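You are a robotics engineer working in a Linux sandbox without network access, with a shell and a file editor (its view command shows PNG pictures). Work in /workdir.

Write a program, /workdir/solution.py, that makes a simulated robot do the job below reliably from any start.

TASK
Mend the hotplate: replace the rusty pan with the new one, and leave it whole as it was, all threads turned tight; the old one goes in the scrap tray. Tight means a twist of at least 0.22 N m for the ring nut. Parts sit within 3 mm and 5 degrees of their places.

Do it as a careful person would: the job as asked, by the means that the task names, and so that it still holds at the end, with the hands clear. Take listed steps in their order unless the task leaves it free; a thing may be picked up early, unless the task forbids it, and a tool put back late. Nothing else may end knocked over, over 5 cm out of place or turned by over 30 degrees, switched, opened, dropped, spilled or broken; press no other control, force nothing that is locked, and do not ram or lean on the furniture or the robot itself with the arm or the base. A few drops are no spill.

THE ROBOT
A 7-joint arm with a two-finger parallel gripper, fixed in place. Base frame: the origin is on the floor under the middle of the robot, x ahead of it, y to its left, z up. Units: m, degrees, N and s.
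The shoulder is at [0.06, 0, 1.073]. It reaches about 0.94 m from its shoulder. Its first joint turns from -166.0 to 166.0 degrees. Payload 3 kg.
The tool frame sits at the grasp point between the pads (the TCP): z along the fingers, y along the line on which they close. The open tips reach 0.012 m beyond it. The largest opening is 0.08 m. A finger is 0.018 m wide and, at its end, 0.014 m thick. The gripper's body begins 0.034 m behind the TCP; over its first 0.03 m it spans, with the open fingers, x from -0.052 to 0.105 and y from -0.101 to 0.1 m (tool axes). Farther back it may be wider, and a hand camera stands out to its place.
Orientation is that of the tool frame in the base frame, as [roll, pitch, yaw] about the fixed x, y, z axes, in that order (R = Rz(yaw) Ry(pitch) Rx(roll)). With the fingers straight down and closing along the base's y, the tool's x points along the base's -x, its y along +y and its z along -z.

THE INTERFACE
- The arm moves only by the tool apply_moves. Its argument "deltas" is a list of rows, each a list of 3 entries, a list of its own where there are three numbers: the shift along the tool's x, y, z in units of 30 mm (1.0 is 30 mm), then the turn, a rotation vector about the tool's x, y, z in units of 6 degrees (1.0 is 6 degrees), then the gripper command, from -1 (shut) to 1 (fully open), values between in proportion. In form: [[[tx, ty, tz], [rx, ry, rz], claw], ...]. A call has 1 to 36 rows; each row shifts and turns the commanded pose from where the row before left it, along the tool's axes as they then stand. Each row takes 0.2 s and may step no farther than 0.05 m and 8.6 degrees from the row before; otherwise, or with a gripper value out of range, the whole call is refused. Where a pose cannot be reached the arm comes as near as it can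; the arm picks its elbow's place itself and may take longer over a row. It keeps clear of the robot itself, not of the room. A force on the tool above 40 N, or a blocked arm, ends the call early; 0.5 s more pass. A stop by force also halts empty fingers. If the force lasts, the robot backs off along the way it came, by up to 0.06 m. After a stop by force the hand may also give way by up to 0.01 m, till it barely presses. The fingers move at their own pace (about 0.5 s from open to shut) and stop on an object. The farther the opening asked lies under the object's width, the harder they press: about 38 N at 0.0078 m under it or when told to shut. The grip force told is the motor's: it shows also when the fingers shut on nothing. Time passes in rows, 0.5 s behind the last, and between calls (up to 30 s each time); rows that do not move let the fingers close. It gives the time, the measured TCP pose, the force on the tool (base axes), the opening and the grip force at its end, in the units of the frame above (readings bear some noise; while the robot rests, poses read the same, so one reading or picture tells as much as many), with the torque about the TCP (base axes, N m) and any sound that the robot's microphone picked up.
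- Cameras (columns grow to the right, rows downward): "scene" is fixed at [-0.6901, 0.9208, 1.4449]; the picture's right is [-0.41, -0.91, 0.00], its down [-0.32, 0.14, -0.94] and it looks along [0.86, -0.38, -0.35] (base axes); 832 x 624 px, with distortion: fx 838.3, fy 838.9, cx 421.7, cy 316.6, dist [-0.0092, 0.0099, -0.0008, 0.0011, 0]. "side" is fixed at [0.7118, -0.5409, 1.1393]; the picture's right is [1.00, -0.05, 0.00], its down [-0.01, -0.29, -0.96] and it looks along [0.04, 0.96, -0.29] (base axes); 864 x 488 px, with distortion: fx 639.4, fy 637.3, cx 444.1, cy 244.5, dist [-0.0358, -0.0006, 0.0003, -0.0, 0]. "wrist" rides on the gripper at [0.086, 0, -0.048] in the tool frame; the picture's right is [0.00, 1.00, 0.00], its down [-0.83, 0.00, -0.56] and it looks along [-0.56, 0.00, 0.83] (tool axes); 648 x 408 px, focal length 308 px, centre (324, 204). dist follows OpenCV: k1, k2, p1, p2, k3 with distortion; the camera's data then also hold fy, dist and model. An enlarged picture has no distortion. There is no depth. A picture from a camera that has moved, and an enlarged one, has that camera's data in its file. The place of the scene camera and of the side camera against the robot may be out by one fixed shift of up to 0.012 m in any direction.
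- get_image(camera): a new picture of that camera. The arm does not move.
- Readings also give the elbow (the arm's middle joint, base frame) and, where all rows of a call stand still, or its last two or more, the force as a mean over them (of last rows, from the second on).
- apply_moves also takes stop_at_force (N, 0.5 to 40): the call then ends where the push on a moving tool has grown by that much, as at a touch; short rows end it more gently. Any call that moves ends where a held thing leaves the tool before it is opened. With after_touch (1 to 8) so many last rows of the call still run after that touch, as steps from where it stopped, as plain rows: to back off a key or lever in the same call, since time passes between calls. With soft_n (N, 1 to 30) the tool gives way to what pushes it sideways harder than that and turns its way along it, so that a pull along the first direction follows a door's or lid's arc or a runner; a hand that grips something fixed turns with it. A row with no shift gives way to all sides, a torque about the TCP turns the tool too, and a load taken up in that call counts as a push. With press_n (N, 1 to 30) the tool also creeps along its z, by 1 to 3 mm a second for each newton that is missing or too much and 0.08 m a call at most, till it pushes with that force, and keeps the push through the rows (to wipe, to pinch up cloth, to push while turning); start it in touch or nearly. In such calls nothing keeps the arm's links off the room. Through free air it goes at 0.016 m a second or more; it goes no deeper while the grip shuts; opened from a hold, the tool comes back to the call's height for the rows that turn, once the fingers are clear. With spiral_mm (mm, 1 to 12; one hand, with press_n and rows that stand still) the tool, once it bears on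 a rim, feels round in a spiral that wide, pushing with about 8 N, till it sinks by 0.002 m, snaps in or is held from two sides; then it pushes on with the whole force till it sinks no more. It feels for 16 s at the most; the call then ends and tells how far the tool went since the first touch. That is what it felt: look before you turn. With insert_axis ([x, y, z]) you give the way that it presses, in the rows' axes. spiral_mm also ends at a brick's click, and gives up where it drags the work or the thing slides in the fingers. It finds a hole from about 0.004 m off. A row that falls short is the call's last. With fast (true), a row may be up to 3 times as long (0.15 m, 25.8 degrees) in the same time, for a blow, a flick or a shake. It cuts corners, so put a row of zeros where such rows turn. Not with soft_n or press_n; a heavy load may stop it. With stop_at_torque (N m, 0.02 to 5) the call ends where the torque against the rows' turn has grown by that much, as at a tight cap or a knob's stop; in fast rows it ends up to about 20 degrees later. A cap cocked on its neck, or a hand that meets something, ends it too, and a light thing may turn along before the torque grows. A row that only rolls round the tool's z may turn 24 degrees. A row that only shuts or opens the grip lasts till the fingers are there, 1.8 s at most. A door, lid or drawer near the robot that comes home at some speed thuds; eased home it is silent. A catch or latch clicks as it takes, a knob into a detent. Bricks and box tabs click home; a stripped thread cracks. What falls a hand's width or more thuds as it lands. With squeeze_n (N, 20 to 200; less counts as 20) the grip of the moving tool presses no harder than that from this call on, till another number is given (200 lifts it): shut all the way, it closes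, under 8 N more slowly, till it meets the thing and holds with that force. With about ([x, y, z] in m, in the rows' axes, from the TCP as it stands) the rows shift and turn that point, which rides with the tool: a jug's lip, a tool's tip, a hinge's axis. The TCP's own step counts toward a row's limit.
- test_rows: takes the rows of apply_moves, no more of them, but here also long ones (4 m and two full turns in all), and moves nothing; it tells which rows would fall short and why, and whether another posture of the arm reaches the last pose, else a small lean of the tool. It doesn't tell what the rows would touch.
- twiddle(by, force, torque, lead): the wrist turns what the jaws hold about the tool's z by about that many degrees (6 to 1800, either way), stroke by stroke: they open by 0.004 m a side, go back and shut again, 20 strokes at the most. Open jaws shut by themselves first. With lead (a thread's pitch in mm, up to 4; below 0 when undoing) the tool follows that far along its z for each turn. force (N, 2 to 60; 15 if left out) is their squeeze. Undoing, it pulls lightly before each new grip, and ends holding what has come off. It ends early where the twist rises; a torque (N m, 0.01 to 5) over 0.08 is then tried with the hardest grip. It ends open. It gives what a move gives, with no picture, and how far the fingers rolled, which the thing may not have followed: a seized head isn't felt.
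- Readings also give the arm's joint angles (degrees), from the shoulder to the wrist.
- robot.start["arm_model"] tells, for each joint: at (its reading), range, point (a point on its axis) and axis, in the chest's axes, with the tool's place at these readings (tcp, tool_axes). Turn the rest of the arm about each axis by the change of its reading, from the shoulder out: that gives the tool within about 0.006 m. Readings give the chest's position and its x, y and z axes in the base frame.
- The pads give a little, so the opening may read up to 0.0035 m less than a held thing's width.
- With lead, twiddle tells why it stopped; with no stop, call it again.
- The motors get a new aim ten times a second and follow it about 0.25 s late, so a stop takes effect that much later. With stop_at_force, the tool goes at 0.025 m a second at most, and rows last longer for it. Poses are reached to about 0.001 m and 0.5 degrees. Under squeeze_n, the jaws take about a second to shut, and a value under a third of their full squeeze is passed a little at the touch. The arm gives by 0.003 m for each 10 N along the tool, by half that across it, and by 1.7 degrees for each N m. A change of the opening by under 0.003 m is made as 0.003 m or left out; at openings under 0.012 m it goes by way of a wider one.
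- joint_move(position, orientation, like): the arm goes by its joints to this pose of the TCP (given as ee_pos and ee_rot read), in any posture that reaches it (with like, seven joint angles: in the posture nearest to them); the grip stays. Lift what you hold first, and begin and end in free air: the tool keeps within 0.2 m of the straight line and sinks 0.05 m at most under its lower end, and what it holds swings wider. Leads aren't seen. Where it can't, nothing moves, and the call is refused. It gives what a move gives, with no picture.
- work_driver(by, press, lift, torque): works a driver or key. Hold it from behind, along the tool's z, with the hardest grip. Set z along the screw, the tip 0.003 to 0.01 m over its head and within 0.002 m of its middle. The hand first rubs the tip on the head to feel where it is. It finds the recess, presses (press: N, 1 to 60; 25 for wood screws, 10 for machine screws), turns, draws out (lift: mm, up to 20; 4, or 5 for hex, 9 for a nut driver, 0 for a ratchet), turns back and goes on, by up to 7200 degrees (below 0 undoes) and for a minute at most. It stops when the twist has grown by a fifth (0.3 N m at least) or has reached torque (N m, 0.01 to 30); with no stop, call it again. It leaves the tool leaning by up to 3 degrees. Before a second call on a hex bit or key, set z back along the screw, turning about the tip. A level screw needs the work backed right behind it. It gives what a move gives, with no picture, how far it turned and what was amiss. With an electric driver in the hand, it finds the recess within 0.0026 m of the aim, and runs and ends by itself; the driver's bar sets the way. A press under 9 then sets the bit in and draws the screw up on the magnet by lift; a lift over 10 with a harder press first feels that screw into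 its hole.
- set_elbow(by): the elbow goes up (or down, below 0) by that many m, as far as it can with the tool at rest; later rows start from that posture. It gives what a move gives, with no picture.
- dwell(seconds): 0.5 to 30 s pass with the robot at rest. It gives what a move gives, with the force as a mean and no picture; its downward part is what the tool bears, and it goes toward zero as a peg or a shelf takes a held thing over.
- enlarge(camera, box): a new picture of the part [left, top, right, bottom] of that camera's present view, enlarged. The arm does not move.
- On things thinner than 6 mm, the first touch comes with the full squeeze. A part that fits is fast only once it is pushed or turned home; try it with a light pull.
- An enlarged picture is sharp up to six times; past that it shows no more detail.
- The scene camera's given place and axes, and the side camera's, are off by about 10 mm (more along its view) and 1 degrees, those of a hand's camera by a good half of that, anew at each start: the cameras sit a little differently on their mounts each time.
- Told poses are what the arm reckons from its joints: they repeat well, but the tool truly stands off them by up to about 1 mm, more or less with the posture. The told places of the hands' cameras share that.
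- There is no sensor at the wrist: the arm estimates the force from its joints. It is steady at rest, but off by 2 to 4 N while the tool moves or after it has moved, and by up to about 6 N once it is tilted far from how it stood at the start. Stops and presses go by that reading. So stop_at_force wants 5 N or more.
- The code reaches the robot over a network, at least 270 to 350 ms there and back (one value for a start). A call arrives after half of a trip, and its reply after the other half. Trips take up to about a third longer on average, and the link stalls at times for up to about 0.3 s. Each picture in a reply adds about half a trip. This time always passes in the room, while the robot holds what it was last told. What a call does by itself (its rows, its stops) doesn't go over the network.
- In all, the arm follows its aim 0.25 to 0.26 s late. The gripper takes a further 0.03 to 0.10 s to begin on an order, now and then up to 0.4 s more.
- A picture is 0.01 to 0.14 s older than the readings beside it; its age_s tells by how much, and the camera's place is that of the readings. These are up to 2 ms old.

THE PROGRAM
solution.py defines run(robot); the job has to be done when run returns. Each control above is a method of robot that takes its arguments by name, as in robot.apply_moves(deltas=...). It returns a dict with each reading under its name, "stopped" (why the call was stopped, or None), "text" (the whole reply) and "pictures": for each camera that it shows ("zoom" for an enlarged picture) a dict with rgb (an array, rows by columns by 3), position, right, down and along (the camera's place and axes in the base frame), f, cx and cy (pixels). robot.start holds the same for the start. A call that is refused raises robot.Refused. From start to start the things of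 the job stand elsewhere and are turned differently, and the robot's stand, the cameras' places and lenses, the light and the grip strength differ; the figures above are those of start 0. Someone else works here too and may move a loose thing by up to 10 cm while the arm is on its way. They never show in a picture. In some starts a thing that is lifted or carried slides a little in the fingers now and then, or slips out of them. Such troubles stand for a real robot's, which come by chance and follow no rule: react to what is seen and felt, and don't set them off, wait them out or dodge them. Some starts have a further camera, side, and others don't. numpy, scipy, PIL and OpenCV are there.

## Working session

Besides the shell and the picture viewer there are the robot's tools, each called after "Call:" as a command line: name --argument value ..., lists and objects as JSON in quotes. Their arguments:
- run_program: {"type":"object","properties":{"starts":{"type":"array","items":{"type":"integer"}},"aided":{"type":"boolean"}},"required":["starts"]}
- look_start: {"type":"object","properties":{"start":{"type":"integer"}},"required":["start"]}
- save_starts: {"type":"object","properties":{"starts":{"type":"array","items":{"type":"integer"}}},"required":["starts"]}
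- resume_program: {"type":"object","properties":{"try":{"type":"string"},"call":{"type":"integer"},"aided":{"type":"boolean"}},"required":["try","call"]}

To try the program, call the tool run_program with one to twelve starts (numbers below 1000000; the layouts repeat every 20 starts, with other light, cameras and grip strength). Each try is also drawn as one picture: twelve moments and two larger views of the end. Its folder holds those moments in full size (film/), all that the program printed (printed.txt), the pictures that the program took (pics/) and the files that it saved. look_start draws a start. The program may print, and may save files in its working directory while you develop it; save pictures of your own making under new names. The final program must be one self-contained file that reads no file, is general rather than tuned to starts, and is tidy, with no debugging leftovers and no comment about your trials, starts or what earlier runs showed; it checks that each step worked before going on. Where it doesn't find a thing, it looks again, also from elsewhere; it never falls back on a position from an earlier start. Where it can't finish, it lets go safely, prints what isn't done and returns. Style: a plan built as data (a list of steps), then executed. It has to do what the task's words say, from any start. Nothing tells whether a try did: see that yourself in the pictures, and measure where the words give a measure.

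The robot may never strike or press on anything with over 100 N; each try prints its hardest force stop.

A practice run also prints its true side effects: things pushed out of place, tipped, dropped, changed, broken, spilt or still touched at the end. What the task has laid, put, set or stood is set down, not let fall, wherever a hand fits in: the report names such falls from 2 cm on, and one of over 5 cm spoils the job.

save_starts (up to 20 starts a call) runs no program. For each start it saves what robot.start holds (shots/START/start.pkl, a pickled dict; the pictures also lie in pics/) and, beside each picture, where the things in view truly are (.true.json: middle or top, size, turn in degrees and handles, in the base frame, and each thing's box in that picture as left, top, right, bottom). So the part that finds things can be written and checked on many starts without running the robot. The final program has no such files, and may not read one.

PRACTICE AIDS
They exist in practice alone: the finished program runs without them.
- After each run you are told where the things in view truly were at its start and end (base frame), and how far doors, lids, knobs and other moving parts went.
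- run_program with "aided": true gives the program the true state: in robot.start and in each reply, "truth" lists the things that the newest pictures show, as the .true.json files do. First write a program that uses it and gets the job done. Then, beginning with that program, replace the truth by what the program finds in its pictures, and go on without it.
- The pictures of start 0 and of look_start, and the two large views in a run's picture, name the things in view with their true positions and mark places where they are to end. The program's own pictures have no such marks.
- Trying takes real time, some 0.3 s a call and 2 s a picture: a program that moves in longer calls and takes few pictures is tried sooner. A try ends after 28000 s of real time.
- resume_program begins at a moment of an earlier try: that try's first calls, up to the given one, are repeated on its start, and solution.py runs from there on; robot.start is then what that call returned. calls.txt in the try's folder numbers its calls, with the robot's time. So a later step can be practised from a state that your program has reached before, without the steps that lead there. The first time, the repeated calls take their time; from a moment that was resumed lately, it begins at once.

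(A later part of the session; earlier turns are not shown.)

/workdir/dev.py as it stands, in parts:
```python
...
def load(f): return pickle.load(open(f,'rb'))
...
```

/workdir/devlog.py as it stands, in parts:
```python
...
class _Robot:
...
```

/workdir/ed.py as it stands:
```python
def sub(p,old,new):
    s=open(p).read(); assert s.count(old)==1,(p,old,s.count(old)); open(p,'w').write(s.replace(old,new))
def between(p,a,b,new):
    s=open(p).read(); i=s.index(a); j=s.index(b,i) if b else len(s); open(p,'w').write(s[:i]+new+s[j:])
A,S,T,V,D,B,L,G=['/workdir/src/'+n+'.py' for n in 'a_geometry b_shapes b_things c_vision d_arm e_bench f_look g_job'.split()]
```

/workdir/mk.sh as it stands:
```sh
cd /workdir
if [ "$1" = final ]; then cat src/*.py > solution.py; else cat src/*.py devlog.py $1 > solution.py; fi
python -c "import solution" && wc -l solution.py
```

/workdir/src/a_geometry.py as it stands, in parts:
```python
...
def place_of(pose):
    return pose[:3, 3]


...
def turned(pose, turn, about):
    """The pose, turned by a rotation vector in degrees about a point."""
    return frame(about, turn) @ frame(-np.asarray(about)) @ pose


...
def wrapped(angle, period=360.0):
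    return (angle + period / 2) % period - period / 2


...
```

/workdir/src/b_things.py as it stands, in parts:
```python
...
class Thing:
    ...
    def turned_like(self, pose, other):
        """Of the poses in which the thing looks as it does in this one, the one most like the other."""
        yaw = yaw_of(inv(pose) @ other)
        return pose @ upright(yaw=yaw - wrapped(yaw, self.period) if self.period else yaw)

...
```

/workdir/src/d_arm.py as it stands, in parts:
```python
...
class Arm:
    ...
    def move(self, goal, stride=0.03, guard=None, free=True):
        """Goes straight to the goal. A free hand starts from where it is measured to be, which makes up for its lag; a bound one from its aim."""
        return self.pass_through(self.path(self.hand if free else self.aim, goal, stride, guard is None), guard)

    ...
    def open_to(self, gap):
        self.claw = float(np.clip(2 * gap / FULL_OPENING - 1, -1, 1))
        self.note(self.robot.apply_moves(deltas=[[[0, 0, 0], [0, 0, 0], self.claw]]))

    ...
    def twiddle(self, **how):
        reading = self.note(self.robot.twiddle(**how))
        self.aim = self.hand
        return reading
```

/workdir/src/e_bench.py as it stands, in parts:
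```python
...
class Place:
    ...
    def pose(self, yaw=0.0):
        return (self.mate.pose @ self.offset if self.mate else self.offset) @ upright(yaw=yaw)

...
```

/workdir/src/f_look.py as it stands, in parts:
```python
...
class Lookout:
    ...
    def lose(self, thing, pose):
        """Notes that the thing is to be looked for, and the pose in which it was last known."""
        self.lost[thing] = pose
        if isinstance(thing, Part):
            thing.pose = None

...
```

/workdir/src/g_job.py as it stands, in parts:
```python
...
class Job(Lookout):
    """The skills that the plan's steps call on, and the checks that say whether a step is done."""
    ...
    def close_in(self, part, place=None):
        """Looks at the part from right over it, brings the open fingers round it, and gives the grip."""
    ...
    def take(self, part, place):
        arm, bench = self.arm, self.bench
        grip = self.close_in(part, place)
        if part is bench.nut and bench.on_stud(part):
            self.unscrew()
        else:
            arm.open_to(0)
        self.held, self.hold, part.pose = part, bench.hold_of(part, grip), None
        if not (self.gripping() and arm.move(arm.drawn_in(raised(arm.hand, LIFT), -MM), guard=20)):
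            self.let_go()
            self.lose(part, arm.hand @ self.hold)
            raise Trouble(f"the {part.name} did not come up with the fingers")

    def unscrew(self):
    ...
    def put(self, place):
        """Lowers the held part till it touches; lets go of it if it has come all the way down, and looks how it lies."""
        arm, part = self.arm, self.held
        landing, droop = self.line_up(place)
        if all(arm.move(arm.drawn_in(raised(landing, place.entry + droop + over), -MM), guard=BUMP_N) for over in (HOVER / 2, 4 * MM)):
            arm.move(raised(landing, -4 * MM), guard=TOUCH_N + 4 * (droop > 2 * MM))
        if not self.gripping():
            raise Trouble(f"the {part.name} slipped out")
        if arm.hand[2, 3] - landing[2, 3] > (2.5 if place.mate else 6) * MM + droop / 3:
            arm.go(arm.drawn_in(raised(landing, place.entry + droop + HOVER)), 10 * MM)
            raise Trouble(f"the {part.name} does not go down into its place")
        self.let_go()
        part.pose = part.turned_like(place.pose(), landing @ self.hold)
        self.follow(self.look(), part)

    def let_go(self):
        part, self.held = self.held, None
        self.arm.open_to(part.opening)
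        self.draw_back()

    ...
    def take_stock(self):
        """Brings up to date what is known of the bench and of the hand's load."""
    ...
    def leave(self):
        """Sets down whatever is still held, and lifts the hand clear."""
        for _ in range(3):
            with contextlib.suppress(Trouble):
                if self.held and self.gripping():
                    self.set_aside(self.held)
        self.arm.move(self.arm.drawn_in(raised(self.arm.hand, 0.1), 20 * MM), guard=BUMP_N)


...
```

```bash
cd /workdir; LIM=8 python odd.py 040 | cut -c1-150; for r in 319 305 310 301; do echo $r; grep "  twiddle" runs/040_start$r/log.txt | cut -c1-220; done
```

```text
== 040_start301
== 040_start303
 655.4 v49 follow ring nut score 0.93 shown 0.71 at [504.8 363. 822.4] tilt 0.0 ERR [ 0.8 2. -2.6]
 787.0 slanted 0.21 at [185.8 666.9 752.2] tilt 11.3 ERR [ 32.8 -14.1 7.2]
 787.0 v52 LOSE flame crown
 787.0 TROUBLE in follow the flame crown is not where it should be
 807.7 v55 examine flame crown True flat 0.92 at [152.9 680.2 745.6] tilt 0.0 ERR [-0.1 -0.8 0.6] cpu 0
== 040_start305
 236.4 stop[113] apply_moves stopped in row 2: the held thing left the tool; the [-1.3 0.1 1.1] gap 0.0
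 240.6 v26 LOSE flame crown
 240.6 TROUBLE in take the flame crown did not come up with the fingers
 260.3 v29 examine flame crown True flat 0.96 at [657.4 342.9 840.2] tilt 0.0 ERR [ 0.4 -0.1 1.2] cpu 0
 488.6 stop[215] apply_moves stopped in row 2: the held thing left the tool; the [-1.7 -0.7 1.4] gap 0.0
 492.9 v35 LOSE ring nut
 492.9 TROUBLE in take the ring nut did not come up with the fingers
 514.4 slanted 0.93 at [698.1 333.2 829.7] tilt 28.8 ERR [0.1 0.2 0.7]
== 040_start306
== 040_start308
== 040_start310
 638.7 TROUBLE in put the ring nut does not go down into its place
== 040_start312
 563.1 stop[250] apply_moves stopped in row 2: the held thing left the tool; the [-1.4 1.5 1.6] gap 0.0
 567.4 v40 LOSE new pan
 567.4 TROUBLE in take the new pan did not come up with the fingers
 949.8 stop[404] apply_moves stopped in row 20: the held thing left the tool; the [0. 2.6 1.5] gap 0.0
 949.8 TROUBLE in line_up the pot grate was not carried all the way
 951.2 v66 LOSE pot grate
 972.0 slanted 0.92 at [513.5 623. 793.2] tilt 11.6 ERR [ 0.5 -1. -0.8]
 972.0 v69 examine pot grate True flat 0.67 at [513.5 623. 793.2] tilt 11.6 ERR [ 0.5 -1. -0.8] cpu 22
== 040_start313
 504.6 stop[220] apply_moves stopped in row 17: the held thing left the tool; the [-0.4 1.2 -0.9] gap 0.0
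 504.6 TROUBLE in line_up the rusty pan was not carried all the way
 506.0 v35 LOSE rusty pan
 525.7 v38 examine rusty pan True flat 0.88 at [439.9 507.8 760.3] tilt 0.0 ERR [-1.1 -1.2 0.3] cpu 0
== 040_start316
 600.4 slanted 0.81 at [659.6 323.3 819.3] tilt 0.2 ERR [ 0.6 -0.7 0.3]
 615.6 slanted 0.10 at [452.1 262.1 752.4] tilt 8.8 ERR [-47.9 21.1 -2.6]
 615.6 v45 LOSE ring nut
 615.6 TROUBLE in follow the ring nut is not where it should be
 638.7 v48 examine ring nut True flat 0.93 at [499.8 242. 755.4] tilt 0.0 ERR [-0.2 1. 0.4] cpu 0
 864.0 slanted 0.79 at [660.3 322. 838.3] tilt 0.9 ERR [ 0.3 0. -0.7]
== 040_start317
== 040_start318
 204.1 stop[94] apply_moves stopped in row 1: the held thing left the tool; the [ 1.2 -0.4 2.1] gap 0.0
 204.1 TROUBLE in put the burner cap slipped out
 205.5 v23 LOSE burner cap
 224.2 v26 examine burner cap True flat 0.97 at [693.6 135.6 754.5] tilt 0.0 ERR [-0.4 -0.4 -0.5] cpu 0
 290.9 v32 follow ring nut score 0.84 shown 0.77 at [650.1 400.3 825. ] tilt 0.0 ERR [-2.9 -2.7 4. ]
== 040_start319
319
 701.0   twiddle 720.0 None [0.08, 0.15, 0.0] [0.4439, 0.4106, 0.8282]
 761.1   twiddle 333.0 the twist at the wrist rose to the torque asked for [0.36, 0.01, 0.02] [0.4434, 0.4101, 0.8265]
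 773.2   twiddle 1.0 the twist at the wrist rose to the torque asked for [0.37, -0.13, -0.19] [0.4435, 0.4102, 0.8266]
305
 790.3   twiddle 720.0 None [0.05, -0.18, -0.18] [0.6565, 0.344, 0.8297]
 827.0   twiddle 365.0 the twist at the wrist rose to the torque asked for [-0.08, -0.16, -0.09] [0.6563, 0.3445, 0.8281]
 834.0   twiddle 45.0 None [0.05, -0.27, -0.09] [0.6566, 0.3445, 0.8281]
 848.2   twiddle 45.0 None [-0.02, -0.15, -0.19] [0.6564, 0.3441, 0.8281]
 862.6   twiddle 45.0 None [-0.06, -0.18, -0.04] [0.6565, 0.3444, 0.8278]
 881.4   twiddle 0.0 the twist at the wrist rose to the torque asked for [0.31, -0.2, -0.1] [0.6558, 0.3445, 0.8282]
310
 725.1   twiddle 720.0 None [0.25, 0.13, -0.02] [0.6253, 0.3763, 0.828]
 774.6   twiddle 449.0 the twist at the wrist rose to the torque asked for [0.21, 0.19, -0.08] [0.625, 0.3762, 0.8262]
 781.0   twiddle 45.0 None [0.28, 0.26, 0.05] [0.6249, 0.3762, 0.8262]
 793.7   twiddle 10.0 the twist at the wrist rose to the torque asked for [0.24, 0.2, 0.02] [0.625, 0.3763, 0.8263]
301
 705.9   twiddle 720.0 None [0.07, 0.2, 0.02] [0.5361, 0.331, 0.8306]
 743.3   twiddle 365.0 the twist at the wrist rose to the torque asked for [-0.21, 0.16, -0.12] [0.5365, 0.3314, 0.8293]
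 755.4   twiddle 1.0 the twist at the wrist rose to the torque asked for [0.07, 0.15, -0.06] [0.5362, 0.3314, 0.8293]
```

```bash
cd /workdir; python - <<'E'
import pickle,glob
for r in ('305','319','301'):
    fs=sorted(glob.glob('runs/040_start%s/v*.pkl'%r)); last=None
    for f in fs:
        d=pickle.load(open(f,'rb')); t=d['truth'].get('ring nut')
        if t:
            s=(t['yaw'],t['centre'][2])
            if s!=last: print(r,f[-8:-4],s,d['tight'],end=' | ')
            last=s; T=t
    print()
print(T)
E
grep -n -A14 "STEP.*tighten" runs/040_start305/log.txt | cut -c1-200
```

```text
305 v001 (-48.0, 0.821) False | 305 v036 (18.0, 0.829) False | 305 v041 (46.0, 0.79) False | 305 v042 (46.0, 0.755) False | 305 v055 (28.0, 0.883) False | 305 v056 (28.0, 0.825) False | 305 v059 (6.0, 0.821) True | 
319 v001 (-42.0, 0.821) False | 319 v031 (-90.0, 0.789) False | 319 v032 (-90.0, 0.755) False | 319 v045 (-42.0, 0.884) False | 319 v046 (-42.0, 0.825) False | 319 v049 (-59.0, 0.821) True | 
301 v001 (-45.0, 0.821) False | 301 v031 (-60.0, 0.79) False | 301 v032 (-59.0, 0.791) False | 301 v033 (-59.0, 0.755) False | 301 v045 (0.0, 0.883) False | 301 v046 (1.0, 0.825) False | 301 v049 (-23.0, 0.821) True | 
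{'name': 'ring nut', 'centre': [0.536, 0.332, 0.821], 'size': [0.037, 0.037, 0.016], 'yaw': -23.0, 'tilt': 0, 'foot_top_z': [0.813, 0.829]}
104: 727.5 STEP[341] tighten ring nut
105- 734.3   v58 follow hotplate score 0.91 shown 0.77 at [656.6 344.2 779.5] tilt 0.0 ERR [  0.6   2.2 -13.5]
106- 734.3   v58 follow ring nut score 0.91 shown 0.81 at [656.4 344.  826.6] tilt 0.0 ERR [-0.6  1.   1.6]
107- 739.6   gripped at tilt 0 roll -3 off [ 0.  -0.3 -0.6]
108- 790.3   twiddle 720.0 None [0.05, -0.18, -0.18] [0.6565, 0.344, 0.8297]
109- 827.0   stop[349] twiddle the twist at the wrist rose to the torque asked for [-0.6 -0.3  2.2] gap 0.0555
110- 827.0   twiddle 365.0 the twist at the wrist rose to the torque asked for [-0.08, -0.16, -0.09] [0.6563, 0.3445, 0.8281]
111- 834.0   twiddle 45.0 None [0.05, -0.27, -0.09] [0.6566, 0.3445, 0.8281]
112- 848.2   twiddle 45.0 None [-0.02, -0.15, -0.19] [0.6564, 0.3441, 0.8281]
113- 862.6   twiddle 45.0 None [-0.06, -0.18, -0.04] [0.6565, 0.3444, 0.8278]
114- 881.4   stop[353] twiddle the twist at the wrist rose to the torque asked for [-1.7 -1.9  1.3] gap 0.0573
115- 881.4   twiddle 0.0 the twist at the wrist rose to the torque asked for [0.31, -0.2, -0.1] [0.6558, 0.3445, 0.8282]
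116- 886.9   v59 follow hotplate score 0.90 shown 0.74 at [656.6 344.4 779.4] tilt 0.0 ERR [  0.6   1.4 -13.6]
117- 886.9   v59 follow ring nut score 0.97 shown 0.74 at [656.6 344.4 821.8] tilt 0.0 ERR [0.6 1.4 0.8]
118- 894.3   v60 glance tray 0.98/1.00 hotplate 0.92/0.97 grate 0.93/0.94 cap 0.97/1.00 crown 0.92/1.00 nut 0.93/0.80 pan 0.91/1.00 pan 0.94/0.89
```

```bash
cd /workdir; cat > nutd.py <<'E'
import pickle,glob,sys,re
for r in sorted(sum((glob.glob('runs/%s*'%a) for a in sys.argv[1:]),[])):
    seq=[]
    for f in sorted(glob.glob(r+'/v*.pkl')):
        d=pickle.load(open(f,'rb')); t=d['truth'].get('ring nut')
        if t: seq.append((t['yaw'],t['centre'][2],d['tight'],d['held']))
    k=[i for i,s in enumerate(seq) if s[2]]
    if not k: continue
    a=seq[k[0]-1]; b=seq[k[0]]; h=[s for s in seq[:k[0]] if s[3]=='ring nut'][-1]
    tw=[(l.split()[2],'T' if 'torque' in l else '-') for l in open(r+'/log.txt') if l.split()[1]=='twiddle']
    ff=[l.split()[-1] for l in open(r+'/log.txt') if 'taken gap' in l][1]
    print(r[5:],'held',h[0],'on',a[:2],'end',b[:2],'delta',(b[0]-a[0]+180)%360-180,'grip',ff,' '.join(x[:-2]+y for x,y in tw))
E
python nutd.py 033 038 039 040
```

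```text
033_start100 held -3.0 on (-3.0, 0.825) end (-24.0, 0.821) delta -21.0 grip 39.8 720- 380T 0T
033_start101 held -30.0 on (-30.0, 0.825) end (-52.0, 0.821) delta -22.0 grip 43.8 720- 364T 45- 1T
033_start102 held -28.0 on (-28.0, 0.825) end (-50.0, 0.821) delta -22.0 grip 40.0 720- 364T 0T
033_start103 held 175.0 on (174.0, 0.825) end (158.0, 0.821) delta -16.0 grip 43.8 720- 390T 20T
033_start104 held -13.0 on (-13.0, 0.825) end (-33.0, 0.821) delta -20.0 grip 43.3 720- 390T 45- 45- 45- 0T
033_start105 held -3.0 on (-3.0, 0.825) end (-25.0, 0.821) delta -22.0 grip 35.8 720- 365T 0T
033_start107 held 15.0 on (14.0, 0.825) end (-3.0, 0.821) delta -17.0 grip 41.1 720- 412T 0T
033_start109 held 25.0 on (25.0, 0.825) end (5.0, 0.821) delta -20.0 grip 34.7 720- 380T 0T
033_start110 held 21.0 on (21.0, 0.825) end (1.0, 0.821) delta -20.0 grip 38.9 720- 390T 45- 1T
033_start111 held -1.0 on (0.0, 0.825) end (-22.0, 0.821) delta -22.0 grip 40.2 720- 389T 0T
033_start114 held 173.0 on (173.0, 0.825) end (150.0, 0.821) delta -23.0 grip 33.9 720- 396T 0T
033_start115 held -180.0 on (-180.0, 0.825) end (160.0, 0.821) delta -20.0 grip 43.4 720- 380T 45- 10T
038_start202 held 2.0 on (2.0, 0.825) end (-18.0, 0.821) delta -20.0 grip 33.9 720- 365T 0T
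038_start217 held 1.0 on (1.0, 0.825) end (-21.0, 0.821) delta -22.0 grip 39.9 720- 370T 1T
038_start227 held -1.0 on (-1.0, 0.825) end (-25.0, 0.821) delta -24.0 grip 45.9 720- 375T 0T
038_start233 held 2.0 on (2.0, 0.825) end (-21.0, 0.821) delta -23.0 grip 28.8 720- 380T 45- 15T
038_start240 held -4.0 on (-4.0, 0.825) end (-27.0, 0.821) delta -23.0 grip 34.0 720- 380T 0T
038_start258 held -179.0 on (-180.0, 0.825) end (159.0, 0.821) delta -21.0 grip 32.8 720- 379T 0T
038_start261 held 0.0 on (0.0, 0.825) end (-23.0, 0.821) delta -23.0 grip 33.0 720- 365T 0T
038_start276 held 2.0 on (2.0, 0.825) end (-19.0, 0.821) delta -21.0 grip 40.3 720- 365T 0T
039_start101 held -30.0 on (-30.0, 0.825) end (-52.0, 0.821) delta -22.0 grip 42.5 720- 364T 0T
039_start220 held -4.0 on (-4.0, 0.825) end (-30.0, 0.821) delta -26.0 grip 28.8 720- 380T 45- 15T
039_start240 held -4.0 on (-4.0, 0.825) end (-29.0, 0.821) delta -25.0 grip 34.0 720- 380T 0T
039_start276 held 2.0 on (2.0, 0.825) end (-19.0, 0.821) delta -21.0 grip 40.3 720- 365T 1T
040_start301 held 0.0 on (1.0, 0.825) end (-23.0, 0.821) delta -24.0 grip 37.3 720- 365T 1T
040_start303 held -9.0 on (-9.0, 0.825) end (-27.0, 0.821) delta -18.0 grip 44.1 720- 390T 20T
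040_start305 held 28.0 on (28.0, 0.825) end (6.0, 0.821) delta -22.0 grip 34.3 720- 365T 45- 45- 45- 0T
040_start306 held 2.0 on (2.0, 0.825) end (-21.0, 0.821) delta -23.0 grip 40.5 720- 365T 0T
040_start308 held -5.0 on (-5.0, 0.825) end (-28.0, 0.821) delta -23.0 grip 27.8 720- 364T 1T
040_start310 held -9.0 on (-9.0, 0.825) end (-29.0, 0.821) delta -20.0 grip 36.1 720- 449T 45- 10T
040_start312 held 6.0 on (7.0, 0.825) end (-15.0, 0.821) delta -22.0 grip 29.8 720- 370T 0T
040_start313 held 2.0 on (2.0, 0.825) end (-20.0, 0.821) delta -22.0 grip 35.1 720- 379T 0T
040_start316 held -5.0 on (-4.0, 0.825) end (-28.0, 0.821) delta -24.0 grip 35.8 720- 364T 45- 1T
040_start317 held 2.0 on (2.0, 0.825) end (-21.0, 0.821) delta -23.0 grip 34.0 720- 370T 0T
040_start318 held 1.0 on (0.0, 0.825) end (-21.0, 0.821) delta -21.0 grip 45.5 720- 370T 0T
040_start319 held -42.0 on (-42.0, 0.825) end (-59.0, 0.821) delta -17.0 grip 27.1 720- 333T 1T
```

```bash
cd /workdir; cat mkres.py; grep -n "STEP.*tighten" -B1 -A2 runs/040_start319/log.txt runs/040_start303/log.txt | cut -c1-120
```

```text
# usage: mkres.py run n [extra.py]  -> builds solution.py that starts from the state at picture n
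import sys,pickle,base64,subprocess,glob
run=glob.glob('/workdir/runs/'+sys.argv[1].replace('_','_start'))[0]; d=pickle.load(open('%s/v%03d.pkl'%(run,int(sys.argv[2])),'rb')); d.pop('truth')
open('/tmp/resume.py','w').write('''
import base64
_D=_pickle.loads(base64.b64decode(%r))
_init=Job.__init__
def _init2(J,robot):
    _init(J,robot); b=J.bench; d=_D
    for t in [*b.things,b.table,b.backdrop]: t.pose=d['poses'][t.name]
    b.table.half=d['table']; J.eye.mount=d['mount']; J.gains=d.get('gains',np.ones(3)); names={t.name:t for t in b.things}
    J.held=names.get(d['held']); J.hold=d['hold']; J.lost={names[k]:v for k,v in d['lost'].items()}; J.tightened=d['tight']
    J.arm.rest(); J.arm.aim=J.arm.hand; J.arm.claw=-1.0 if J.held else 2*J.arm.gap/FULL_OPENING-1; _S['calls']=d['call']+1
Job.__init__=_init2
'''%base64.b64encode(pickle.dumps(d))+(open(sys.argv[3]).read() if sys.argv[3:] else ''))
subprocess.run(['sh','/workdir/mk.sh','/tmp/resume.py']); print('resume',run.split('/')[-1],'call',d['call'])
runs/040_start319/log.txt-82- 639.6   v47 glance tray 0.96/1.00 hotplate 0.90/0.96 grate 0.95/0.94 cap 0.96/1.00 crown 0
runs/040_start319/log.txt:83: 639.6 STEP[296] tighten ring nut
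runs/040_start319/log.txt-84- 646.4   v48 follow hotplate score 0.90 shown 0.78 at [443.3 409.8 778.2] tilt 0.0 ERR [ -0
runs/040_start319/log.txt-85- 646.4   v48 follow ring nut score 0.95 shown 0.81 at [443.3 409.5 825.2] tilt 0.0 ERR [-1.
--
runs/040_start303/log.txt-83- 648.6   v48 glance tray 0.97/1.00 hotplate 0.91/0.97 grate 0.90/1.00 cap 0.97/1.00 crown 0
runs/040_start303/log.txt:84: 648.6 STEP[300] tighten ring nut
runs/040_start303/log.txt-85- 655.4   v49 follow hotplate score 0.89 shown 0.79 at [503.3 361.5 779.1] tilt 0.0 ERR [  0
runs/040_start303/log.txt-86- 655.4   v49 follow ring nut score 0.93 shown 0.71 at [504.8 363.  822.4] tilt 0.0 ERR [ 0.
```

```bash
cd /workdir; cat > /tmp/tw.py <<'E'
def run(robot):
    robot=_Robot(robot); J=Job(robot); J.take_stock(); nut=J.bench.nut; J.close_in(nut)
    def yaw():
        t=robot.get_image(camera='wrist')['truth']; return [x['yaw'] for x in t if x['name']=='ring nut']
    print('start',yaw())
    for by,tq in [(720,.1),(720,.1),(45,.1),(45,.15),(45,.2),(45,.22),(45,.26),(45,.3),(45,.35),(45,.35),(45,.45),(45,.6)]:
        r=J.arm.twiddle(by=by,lead=1.5,torque=tq,force=30); print(by,tq,r.get('fingers rolled'),(r['stopped'] or '')[:40],yaw())
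E
python mkres.py 040_319 47 /tmp/tw.py
```

```text
1587 solution.py
resume 040_start319 call 296
```

Call:
resume_program --try "040_start319" --call 296 --aided true

```text
start 319: the program ran to its end; ended at 902 s after 36 calls; force stops 0; side effects: none; picture: runs/041_start319/film.png
truly, at the start (base frame, m): hotplate middle [0.446, 0.41, 0.793], turned -42.0 degrees; new pan middle [0.581, 0.275, 0.756], turned 131.0 degrees; flame crown middle [0.446, 0.411, 0.839], turned -42.0 degrees; burner cap middle [0.446, 0.411, 0.85], turned -42.0 degrees; pot grate middle [0.446, 0.411, 0.844], turned -42.0 degrees; ring nut middle [0.446, 0.411, 0.821], turned -42.0 degrees; rusty pan middle [0.446, 0.411, 0.819], turned -42.0 degrees; scrap tray top [0.326, 0.589, 0.751], turned -44.0 degrees; scrap tray middle [0.326, 0.589, 0.759], turned -44.0 degrees
truly, at the end (base frame, m): hotplate middle [0.444, 0.408, 0.793], turned -42.0 degrees; new pan middle [0.445, 0.409, 0.819], turned 46.0 degrees; flame crown middle [0.696, 0.28, 0.757], turned -120.0 degrees; burner cap middle [0.664, 0.355, 0.755], turned 90.0 degrees; pot grate middle [0.767, 0.074, 0.769], turned -45.0 degrees; ring nut middle [0.445, 0.409, 0.821], turned -63.0 degrees; rusty pan middle [0.325, 0.588, 0.76], turned 0.0 degrees; scrap tray top [0.326, 0.589, 0.751], turned -44.0 degrees; maple pastry board middle [0.49, 0.442, 0.741], turned -44.0 degrees; scrap tray middle [0.326, 0.589, 0.759], turned -44.0 degrees
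start [-42.0]
720 0.1 720.0  [-43.0]
720 0.1 326.0 the twist at the wrist rose to the torqu [-52.0]
45 0.1 0.0 the twist at the wrist rose to the torqu [-53.0]
45 0.15 1.0 the twist at the wrist rose to the torqu [-53.0]
45 0.2 1.0 the twist at the wrist rose to the torqu [-55.0]
45 0.22 1.0 the twist at the wrist rose to the torqu [-56.0]
45 0.26 0.0 the twist at the wrist rose to the torqu [-56.0]
45 0.3 1.0 the twist at the wrist rose to the torqu [-59.0]
45 0.35 1.0 the twist at the wrist rose to the torqu [-61.0]
45 0.35 1.0 the twist at the wrist rose to the torqu [-63.0]
45 0.45 0.0 the twist at the wrist rose to the torqu [-63.0]
45 0.6 45.0  [-63.0]
```

```bash
cd /workdir; grep -c heard runs/041_start319/log.txt; sed -i "s/if x\['name'\]=='ring nut'/if x['name'] in ('ring nut','hotplate')/; s/(45,.45),(45,.6)/(45,.42),(45,.5),(20,.6),(20,.8)/" /tmp/tw.py; python mkres.py 040_303 48 /tmp/tw.py
```

```text
0
1587 solution.py
resume 040_start303 call 300
```

Call:
resume_program --try "040_start303" --call 300 --aided true

```text
start 303: the program ran to its end; ended at 914 s after 40 calls; force stops 0; side effects: none; picture: runs/042_start303/film.png
truly, at the start (base frame, m): hotplate middle [0.503, 0.362, 0.793], turned -52.0 degrees; new pan middle [0.675, 0.257, 0.756], turned -44.0 degrees; flame crown middle [0.504, 0.362, 0.839], turned -52.0 degrees; burner cap middle [0.504, 0.362, 0.85], turned -52.0 degrees; pot grate middle [0.504, 0.362, 0.844], turned -52.0 degrees; ring nut middle [0.504, 0.362, 0.821], turned -52.0 degrees; rusty pan middle [0.504, 0.362, 0.819], turned -52.0 degrees; scrap tray top [0.374, 0.542, 0.751], turned -44.0 degrees; scrap tray middle [0.374, 0.542, 0.759], turned -44.0 degrees
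truly, at the end (base frame, m): hotplate middle [0.502, 0.36, 0.793], turned -52.0 degrees; new pan middle [0.503, 0.361, 0.819], turned -11.0 degrees; flame crown middle [0.207, 0.652, 0.745], turned 30.0 degrees; burner cap middle [0.624, 0.155, 0.755], turned -60.0 degrees; pot grate middle [0.835, 0.004, 0.769], turned -180.0 degrees; ring nut middle [0.503, 0.36, 0.821], turned -28.0 degrees; rusty pan middle [0.373, 0.543, 0.76], turned -2.0 degrees; maple pastry board middle [0.539, 0.396, 0.741], turned -44.0 degrees; scrap tray middle [0.374, 0.542, 0.759], turned -44.0 degrees; leaflet middle [0.938, 0.48, 0.868], turned -48.0 degrees
start [-52.0, -9.0]
720 0.1 720.0  [-52.0, -9.0]
720 0.1 348.0 the twist at the wrist rose to the torqu [-51.0, -23.0]
45 0.1 0.0 the twist at the wrist rose to the torqu [-51.0, -23.0]
45 0.15 19.0 the twist at the wrist rose to the torqu [-52.0, -26.0]
45 0.2 1.0 the twist at the wrist rose to the torqu [-51.0, -26.0]
45 0.22 0.0 the twist at the wrist rose to the torqu [-51.0, -27.0]
45 0.26 1.0 the twist at the wrist rose to the torqu [-51.0, -27.0]
45 0.3 1.0 the twist at the wrist rose to the torqu [-51.0, -27.0]
45 0.35 45.0  [-52.0, -27.0]
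45 0.35 45.0  [-52.0, -28.0]
45 0.42 1.0 the twist at the wrist rose to the torqu [-52.0, -28.0]
45 0.5 45.0  [-52.0, -28.0]
20 0.6 20.0  [-52.0, -28.0]
20 0.8 20.0  [-52.0, -28.0]
```

```bash
cd /workdir; cat > /tmp/tw.py <<'E'
def run(robot):
    robot=_Robot(robot); J=Job(robot); J.take_stock(); nut=J.bench.nut; J.close_in(nut); arm=J.arm
    def yaw():
        t=robot.get_image(camera='wrist')['truth']; return [x['yaw'] for x in t if x['name'] in ('ring nut',)][0]
    y0=yaw()
    arm.twiddle(by=720,lead=1.5,torque=.1,force=30); arm.twiddle(by=300,lead=1.5,torque=.1,force=30)
    arm.move(turned(arm.hand,(0,0,50),place_of(arm.hand)))
    arm.open_to(0); out=[]
    for k in range(40):
        r=robot.apply_moves(deltas=[[[0,0,0],[0,0,(10 if k<3 else 2.5)/6],-1]]+[[[0,0,0],[0,0,0],-1]]*3)
        out.append('%.0f:%.0f:%.2f'%(r['ee_rot'][2],wrapped(yaw()-y0),r['moment'][2]))
    print(r['finger_force'],' '.join(out))
E
python mkres.py 040_303 48 /tmp/tw.py
```

```text
1592 solution.py
resume 040_start303 call 300
```

Call:
resume_program --try "040_start303" --call 300 --aided true

```text
start 303: the program ran to its end; ended at 852 s after 96 calls; force stops 0; side effects: hob nut is still touched; picture: runs/043_start303/film.png
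truly, at the start (base frame, m): hotplate middle [0.503, 0.362, 0.793], turned -52.0 degrees; new pan middle [0.675, 0.257, 0.756], turned -44.0 degrees; flame crown middle [0.504, 0.362, 0.839], turned -52.0 degrees; burner cap middle [0.504, 0.362, 0.85], turned -52.0 degrees; pot grate middle [0.504, 0.362, 0.844], turned -52.0 degrees; ring nut middle [0.504, 0.362, 0.821], turned -52.0 degrees; rusty pan middle [0.504, 0.362, 0.819], turned -52.0 degrees; scrap tray top [0.374, 0.542, 0.751], turned -44.0 degrees; scrap tray middle [0.374, 0.542, 0.759], turned -44.0 degrees
truly, at the end (base frame, m): hotplate middle [0.502, 0.361, 0.793], turned -52.0 degrees; new pan middle [0.503, 0.362, 0.819], turned -11.0 degrees; flame crown middle [0.207, 0.652, 0.745], turned 30.0 degrees; burner cap middle [0.624, 0.155, 0.755], turned -60.0 degrees; pot grate middle [0.835, 0.004, 0.769], turned -180.0 degrees; ring nut middle [0.503, 0.362, 0.821], turned -31.0 degrees; rusty pan middle [0.373, 0.543, 0.76], turned -2.0 degrees; scrap tray top [0.374, 0.543, 0.751], turned -44.0 degrees; maple pastry board middle [0.539, 0.397, 0.741], turned -44.0 degrees; scrap tray middle [0.374, 0.543, 0.759], turned -44.0 degrees; leaflet middle [0.938, 0.48, 0.868], turned -48.0 degrees
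44.2 140:49:-0.02 130:39:-0.01 120:29:0.05 117:26:-0.02 115:24:-0.02 112:22:-0.05 110:19:-0.06 107:17:-0.01 105:14:0.10 102:12:-0.06 100:10:0.00 98:7:0.09 95:5:0.04 92:3:-0.01 90:0:0.01 87:-2:0.11 85:-4:0.21 82:-5:0.13 80:-5:-0.08 77:-5:-0.03 75:-7:0.11 73:-9:0.18 70:-11:0.06 68:-13:0.38 65:-15:0.48 63:-17:0.11 61:-19:0.36 58:-21:0.61 57:-21:0.49 57:-21:0.36 57:-21:0.29 57:-21:0.34 56:-21:0.25 56:-22:0.19 56:-22:0.19 56:-22:0.27 56:-22:0.37 56:-22:0.38 56:-22:0.24 56:-22:0.26
```

```bash
cd /workdir; cat > /tmp/tw.py <<'E'
def run(robot):
    robot=_Robot(robot); J=Job(robot); J.take_stock(); nut=J.bench.nut; J.close_in(nut); arm=J.arm
    def yaw():
        t=robot.get_image(camera='wrist')['truth']; return [[x['yaw'] for x in t if x['name']==n][0] for n in ('ring nut','hotplate')]
    y0=yaw()[0]
    arm.twiddle(by=720,lead=1.5,torque=.1,force=30); arm.twiddle(by=320,lead=1.5,torque=.1,force=30)
    arm.move(turned(arm.hand,(0,0,50),place_of(arm.hand)))
    arm.open_to(0)
    for k,step in enumerate([10,10,4,4,4,4,4,4,4,4,4,4,4,6,8,12,16]):
        r=robot.apply_moves(deltas=[[[0,0,0],[0,0,step/12],-1]]*2+[[[0,0,0],[0,0,0],-1]]*2)
        m=[r['moment'][2]]+[robot.dwell(seconds=.5)['moment'][2] for _ in range(6)]
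        y=yaw()
        print(step,'hand %.1f nut %.0f body %.0f m0 %.2f mean %.2f sd %.2f'%(r['ee_rot'][2],wrapped(y[0]-y0),y[1],m[0],np.mean(m),np.std(m)),r['stopped'] or '',r.get('heard') or '')
E
python mkres.py 040_303 48 /tmp/tw.py
```

```text
1593 solution.py
resume 040_start303 call 300
```

Call:
resume_program --try "040_start303" --call 300 --aided true

```text
start 303: the program ran to its end; ended at 932 s after 152 calls; force stops 0; side effects: hob nut is still touched; picture: runs/044_start303/film.png
truly, at the start (base frame, m): hotplate middle [0.503, 0.362, 0.793], turned -52.0 degrees; new pan middle [0.675, 0.257, 0.756], turned -44.0 degrees; flame crown middle [0.504, 0.362, 0.839], turned -52.0 degrees; burner cap middle [0.504, 0.362, 0.85], turned -52.0 degrees; pot grate middle [0.504, 0.362, 0.844], turned -52.0 degrees; ring nut middle [0.504, 0.362, 0.821], turned -52.0 degrees; rusty pan middle [0.504, 0.362, 0.819], turned -52.0 degrees; scrap tray top [0.374, 0.542, 0.751], turned -44.0 degrees; scrap tray middle [0.374, 0.542, 0.759], turned -44.0 degrees
truly, at the end (base frame, m): hotplate middle [0.503, 0.361, 0.793], turned -52.0 degrees; new pan middle [0.504, 0.362, 0.819], turned -10.0 degrees; flame crown middle [0.207, 0.652, 0.745], turned 30.0 degrees; burner cap middle [0.624, 0.155, 0.755], turned -60.0 degrees; pot grate middle [0.835, 0.004, 0.769], turned -180.0 degrees; ring nut middle [0.504, 0.361, 0.821], turned -32.0 degrees; rusty pan middle [0.373, 0.543, 0.76], turned -2.0 degrees; maple pastry board middle [0.539, 0.396, 0.741], turned -44.0 degrees; scrap tray middle [0.374, 0.542, 0.759], turned -44.0 degrees; leaflet middle [0.938, 0.48, 0.868], turned -48.0 degrees
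10 hand -62.3 nut 30 body -52 m0 -0.04 mean -0.01 sd 0.02  
10 hand -72.2 nut 20 body -52 m0 -0.04 mean -0.03 sd 0.02  
4 hand -76.3 nut 17 body -52 m0 0.00 mean -0.01 sd 0.02  
4 hand -80.1 nut 14 body -52 m0 0.13 mean 0.12 sd 0.02  
4 hand -84.2 nut 13 body -52 m0 -0.06 mean -0.05 sd 0.01  
4 hand -88.2 nut 10 body -52 m0 0.16 mean 0.12 sd 0.03  
4 hand -92.5 nut 6 body -52 m0 0.00 mean 0.02 sd 0.02  
4 hand -96.1 nut 2 body -52 m0 0.05 mean 0.04 sd 0.03  
4 hand -100.5 nut -2 body -52 m0 -0.10 mean -0.03 sd 0.06  
4 hand -104.3 nut -6 body -52 m0 0.21 mean 0.07 sd 0.09  
4 hand -107.9 nut -9 body -52 m0 0.18 mean 0.05 sd 0.07  
4 hand -111.9 nut -13 body -52 m0 0.40 mean 0.04 sd 0.20  
4 hand -115.7 nut -17 body -52 m0 0.53 mean 0.22 sd 0.20  
6 hand -121.1 nut -22 body -52 m0 0.76 mean 0.42 sd 0.23  
8 hand -129.7 nut -23 body -52 m0 0.47 mean 0.18 sd 0.19  
12 hand -142.3 nut -23 body -52 m0 -0.14 mean -0.13 sd 0.14  
16 hand -157.4 nut -23 body -52 m0 0.37 mean 0.32 sd 0.14
```

```bash
cd /workdir; for r in 040_start310 033_start115 038_start227; do grep -B7 -A9 "does not go down" runs/$r/log.txt | grep -v glance | cut -c1-165; echo; done
```

```text
 603.9 STEP[283] fit ring nut
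 612.7   v47 follow ring nut score 0.95 shown 1.00 at [407.7 474.  754.5] tilt 0.0 ERR [-1.3 -0.  -0.5]
 617.6   gripped at tilt 0 roll 6 off [0.  0.7 0.9]
 621.6   taken gap 37.5 force 35.8
 631.1   v48 held ring nut None score 0.87 shown 1.00 at [624.5 377.8 881.2] tilt 0.5 ERR [-0.5  0.8 -0.8] changed [ 0.5 -0.  -1.2] 0.3
 631.1   v48 follow hotplate score 0.85 shown 0.64 at [624.6 377.  778. ] tilt 0.0 ERR [ -0.4   1.  -15. ]
 631.1   lined up tilt 0 roll 2 droop 0.0
 638.7 TROUBLE in put the ring nut does not go down into its place
 640.1 STEP[302] fit ring nut
 642.5   v49 held ring nut None score 0.87 shown 1.00 at [624.1 377.2 882.6] tilt 0.4 ERR [ 0.1  1.2 -1.4] changed [-0.2 -0.   0.1] 0.2
 642.5   v49 follow hotplate score 0.87 shown 0.64 at [625.  377.1 777.9] tilt 0.0 ERR [ -0.    1.1 -15.1]
 642.5   lined up tilt 0 roll 2 droop 0.0
 648.8   let go, off [ 0.4 -0.1 -0.4]
 654.2   v50 follow hotplate score 0.85 shown 0.74 at [624.5 377.  777.9] tilt 0.0 ERR [ -0.5   1.  -15.1]
 654.2   v50 follow ring nut score 0.87 shown 0.80 at [624.6 376.8 824.8] tilt 0.0 ERR [-1.4  0.8 -0.2]
 661.3 STEP[317] tighten ring nut

 715.4 STEP[298] fit ring nut
 722.9   v60 follow ring nut score 0.93 shown 1.00 at [573.8 187.2 755. ] tilt 0.0 ERR [-0.2  0.2 -0. ]
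 728.1   gripped at tilt 0 roll 86 off [ 0.8 -0.1 -0.7]
 731.8   taken gap 36.4 force 43.2
 739.0   v61 held ring nut True score 0.89 shown 0.93 at [588.6 412.8 882.3] tilt 0.4 ERR [ 1.6  0.8 -0.7] changed [1.8 0.2 0. ] 0.4
 739.0   v61 follow hotplate score 0.85 shown 0.77 at [586.  411.7 778.7] tilt 0.0 ERR [  1.    0.7 -14.3]
 739.0   lined up tilt 0 roll -7 droop 0.0
 746.7 TROUBLE in put the ring nut does not go down into its place
 754.2 STEP[318] fit ring nut
 761.3   v63 held ring nut True score 0.89 shown 0.93 at [583.9 412.  883.6] tilt 0.8 ERR [ 0.9 -0.  -0.4] changed [-0.9 -0.   0.3] 0.7
 761.3   v63 follow hotplate score 0.86 shown 0.77 at [585.6 411.4 779. ] tilt 0.0 ERR [  0.6   0.4 -14. ]
 761.3   lined up tilt 0 roll -7 droop 0.0
 768.0   let go, off [ 0.5  0.6 -0.9]
 773.8   v64 follow hotplate score 0.86 shown 0.83 at [585.7 411.7 778.8] tilt 0.0 ERR [  0.7   0.7 -14.2]
 773.8   v64 follow ring nut score 0.87 shown 0.80 at [585.4 411.6 825.6] tilt 0.0 ERR [-0.6 -0.4  0.6]

 488.9 STEP[233] fit new pan
 496.4   v40 follow new pan score 0.87 shown 1.00 at [740.2 157.2 756.5] tilt 0.0 ERR [ 0.2 -0.8  0.5]
 501.1   gripped at tilt 22 roll 6 off [ 0.   0.5 -0.2]
 504.6   taken gap 3.4 force 45.0
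 510.1   v41 held new pan True score 0.93 shown 0.85 at [608.6 282.1 885.4] tilt 2.5 ERR [ 0.6 -0.9  0.4] changed [0.4 1.4 1.3] 2.8
 510.1   v41 follow hotplate score 0.87 shown 0.51 at [606.6 282.3 778.4] tilt 0.0 ERR [  0.6   0.3 -14.6]
 510.1   lined up tilt 34 roll 8 droop 0.0
 518.1 TROUBLE in put the new pan does not go down into its place
 525.1 STEP[253] fit new pan
 531.7   v43 held new pan True score 0.92 shown 0.85 at [606.6 281.5 883.7] tilt 0.2 ERR [ 0.6 -0.5 -0.3] changed [-0.1 -0.   0. ] 0.2
 531.7   v43 follow hotplate score 0.90 shown 0.52 at [606.9 282.2 778.3] tilt 0.0 ERR [  0.9   0.2 -14.7]
 531.7   lined up tilt 34 roll 8 droop 0.0
 539.0   let go, off [0.2 0.3 0.4]
 544.6   v44 follow hotplate score 0.90 shown 0.68 at [606.8 282.1 778.5] tilt 0.0 ERR [  0.8   0.1 -14.5]
 544.6   v44 follow new pan score 0.90 shown 0.91 at [607.4 282.7 819.1] tilt 0.0 ERR [ 0.4 -0.3  0.1]
```

```bash
cd /workdir; python - <<'E'
from ed import *
sub(G,'''            self.let_go()
            self.lose(part, arm.hand @ self.hold)
''','''            self.lose(part, arm.hand @ self.hold)
            self.let_go()
''')
sub(G,'''        self.let_go()
        part.pose = part.turned_like(place.pose(), landing @ self.hold)
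''','''        part.pose = part.turned_like(place.pose(), landing @ self.hold)
        self.let_go()
''')
sub(G,"with contextlib.suppress(Trouble):","with contextlib.suppress(Trouble, self.robot.Refused):")
E
./mk.sh
```

```text
1569 solution.py
```

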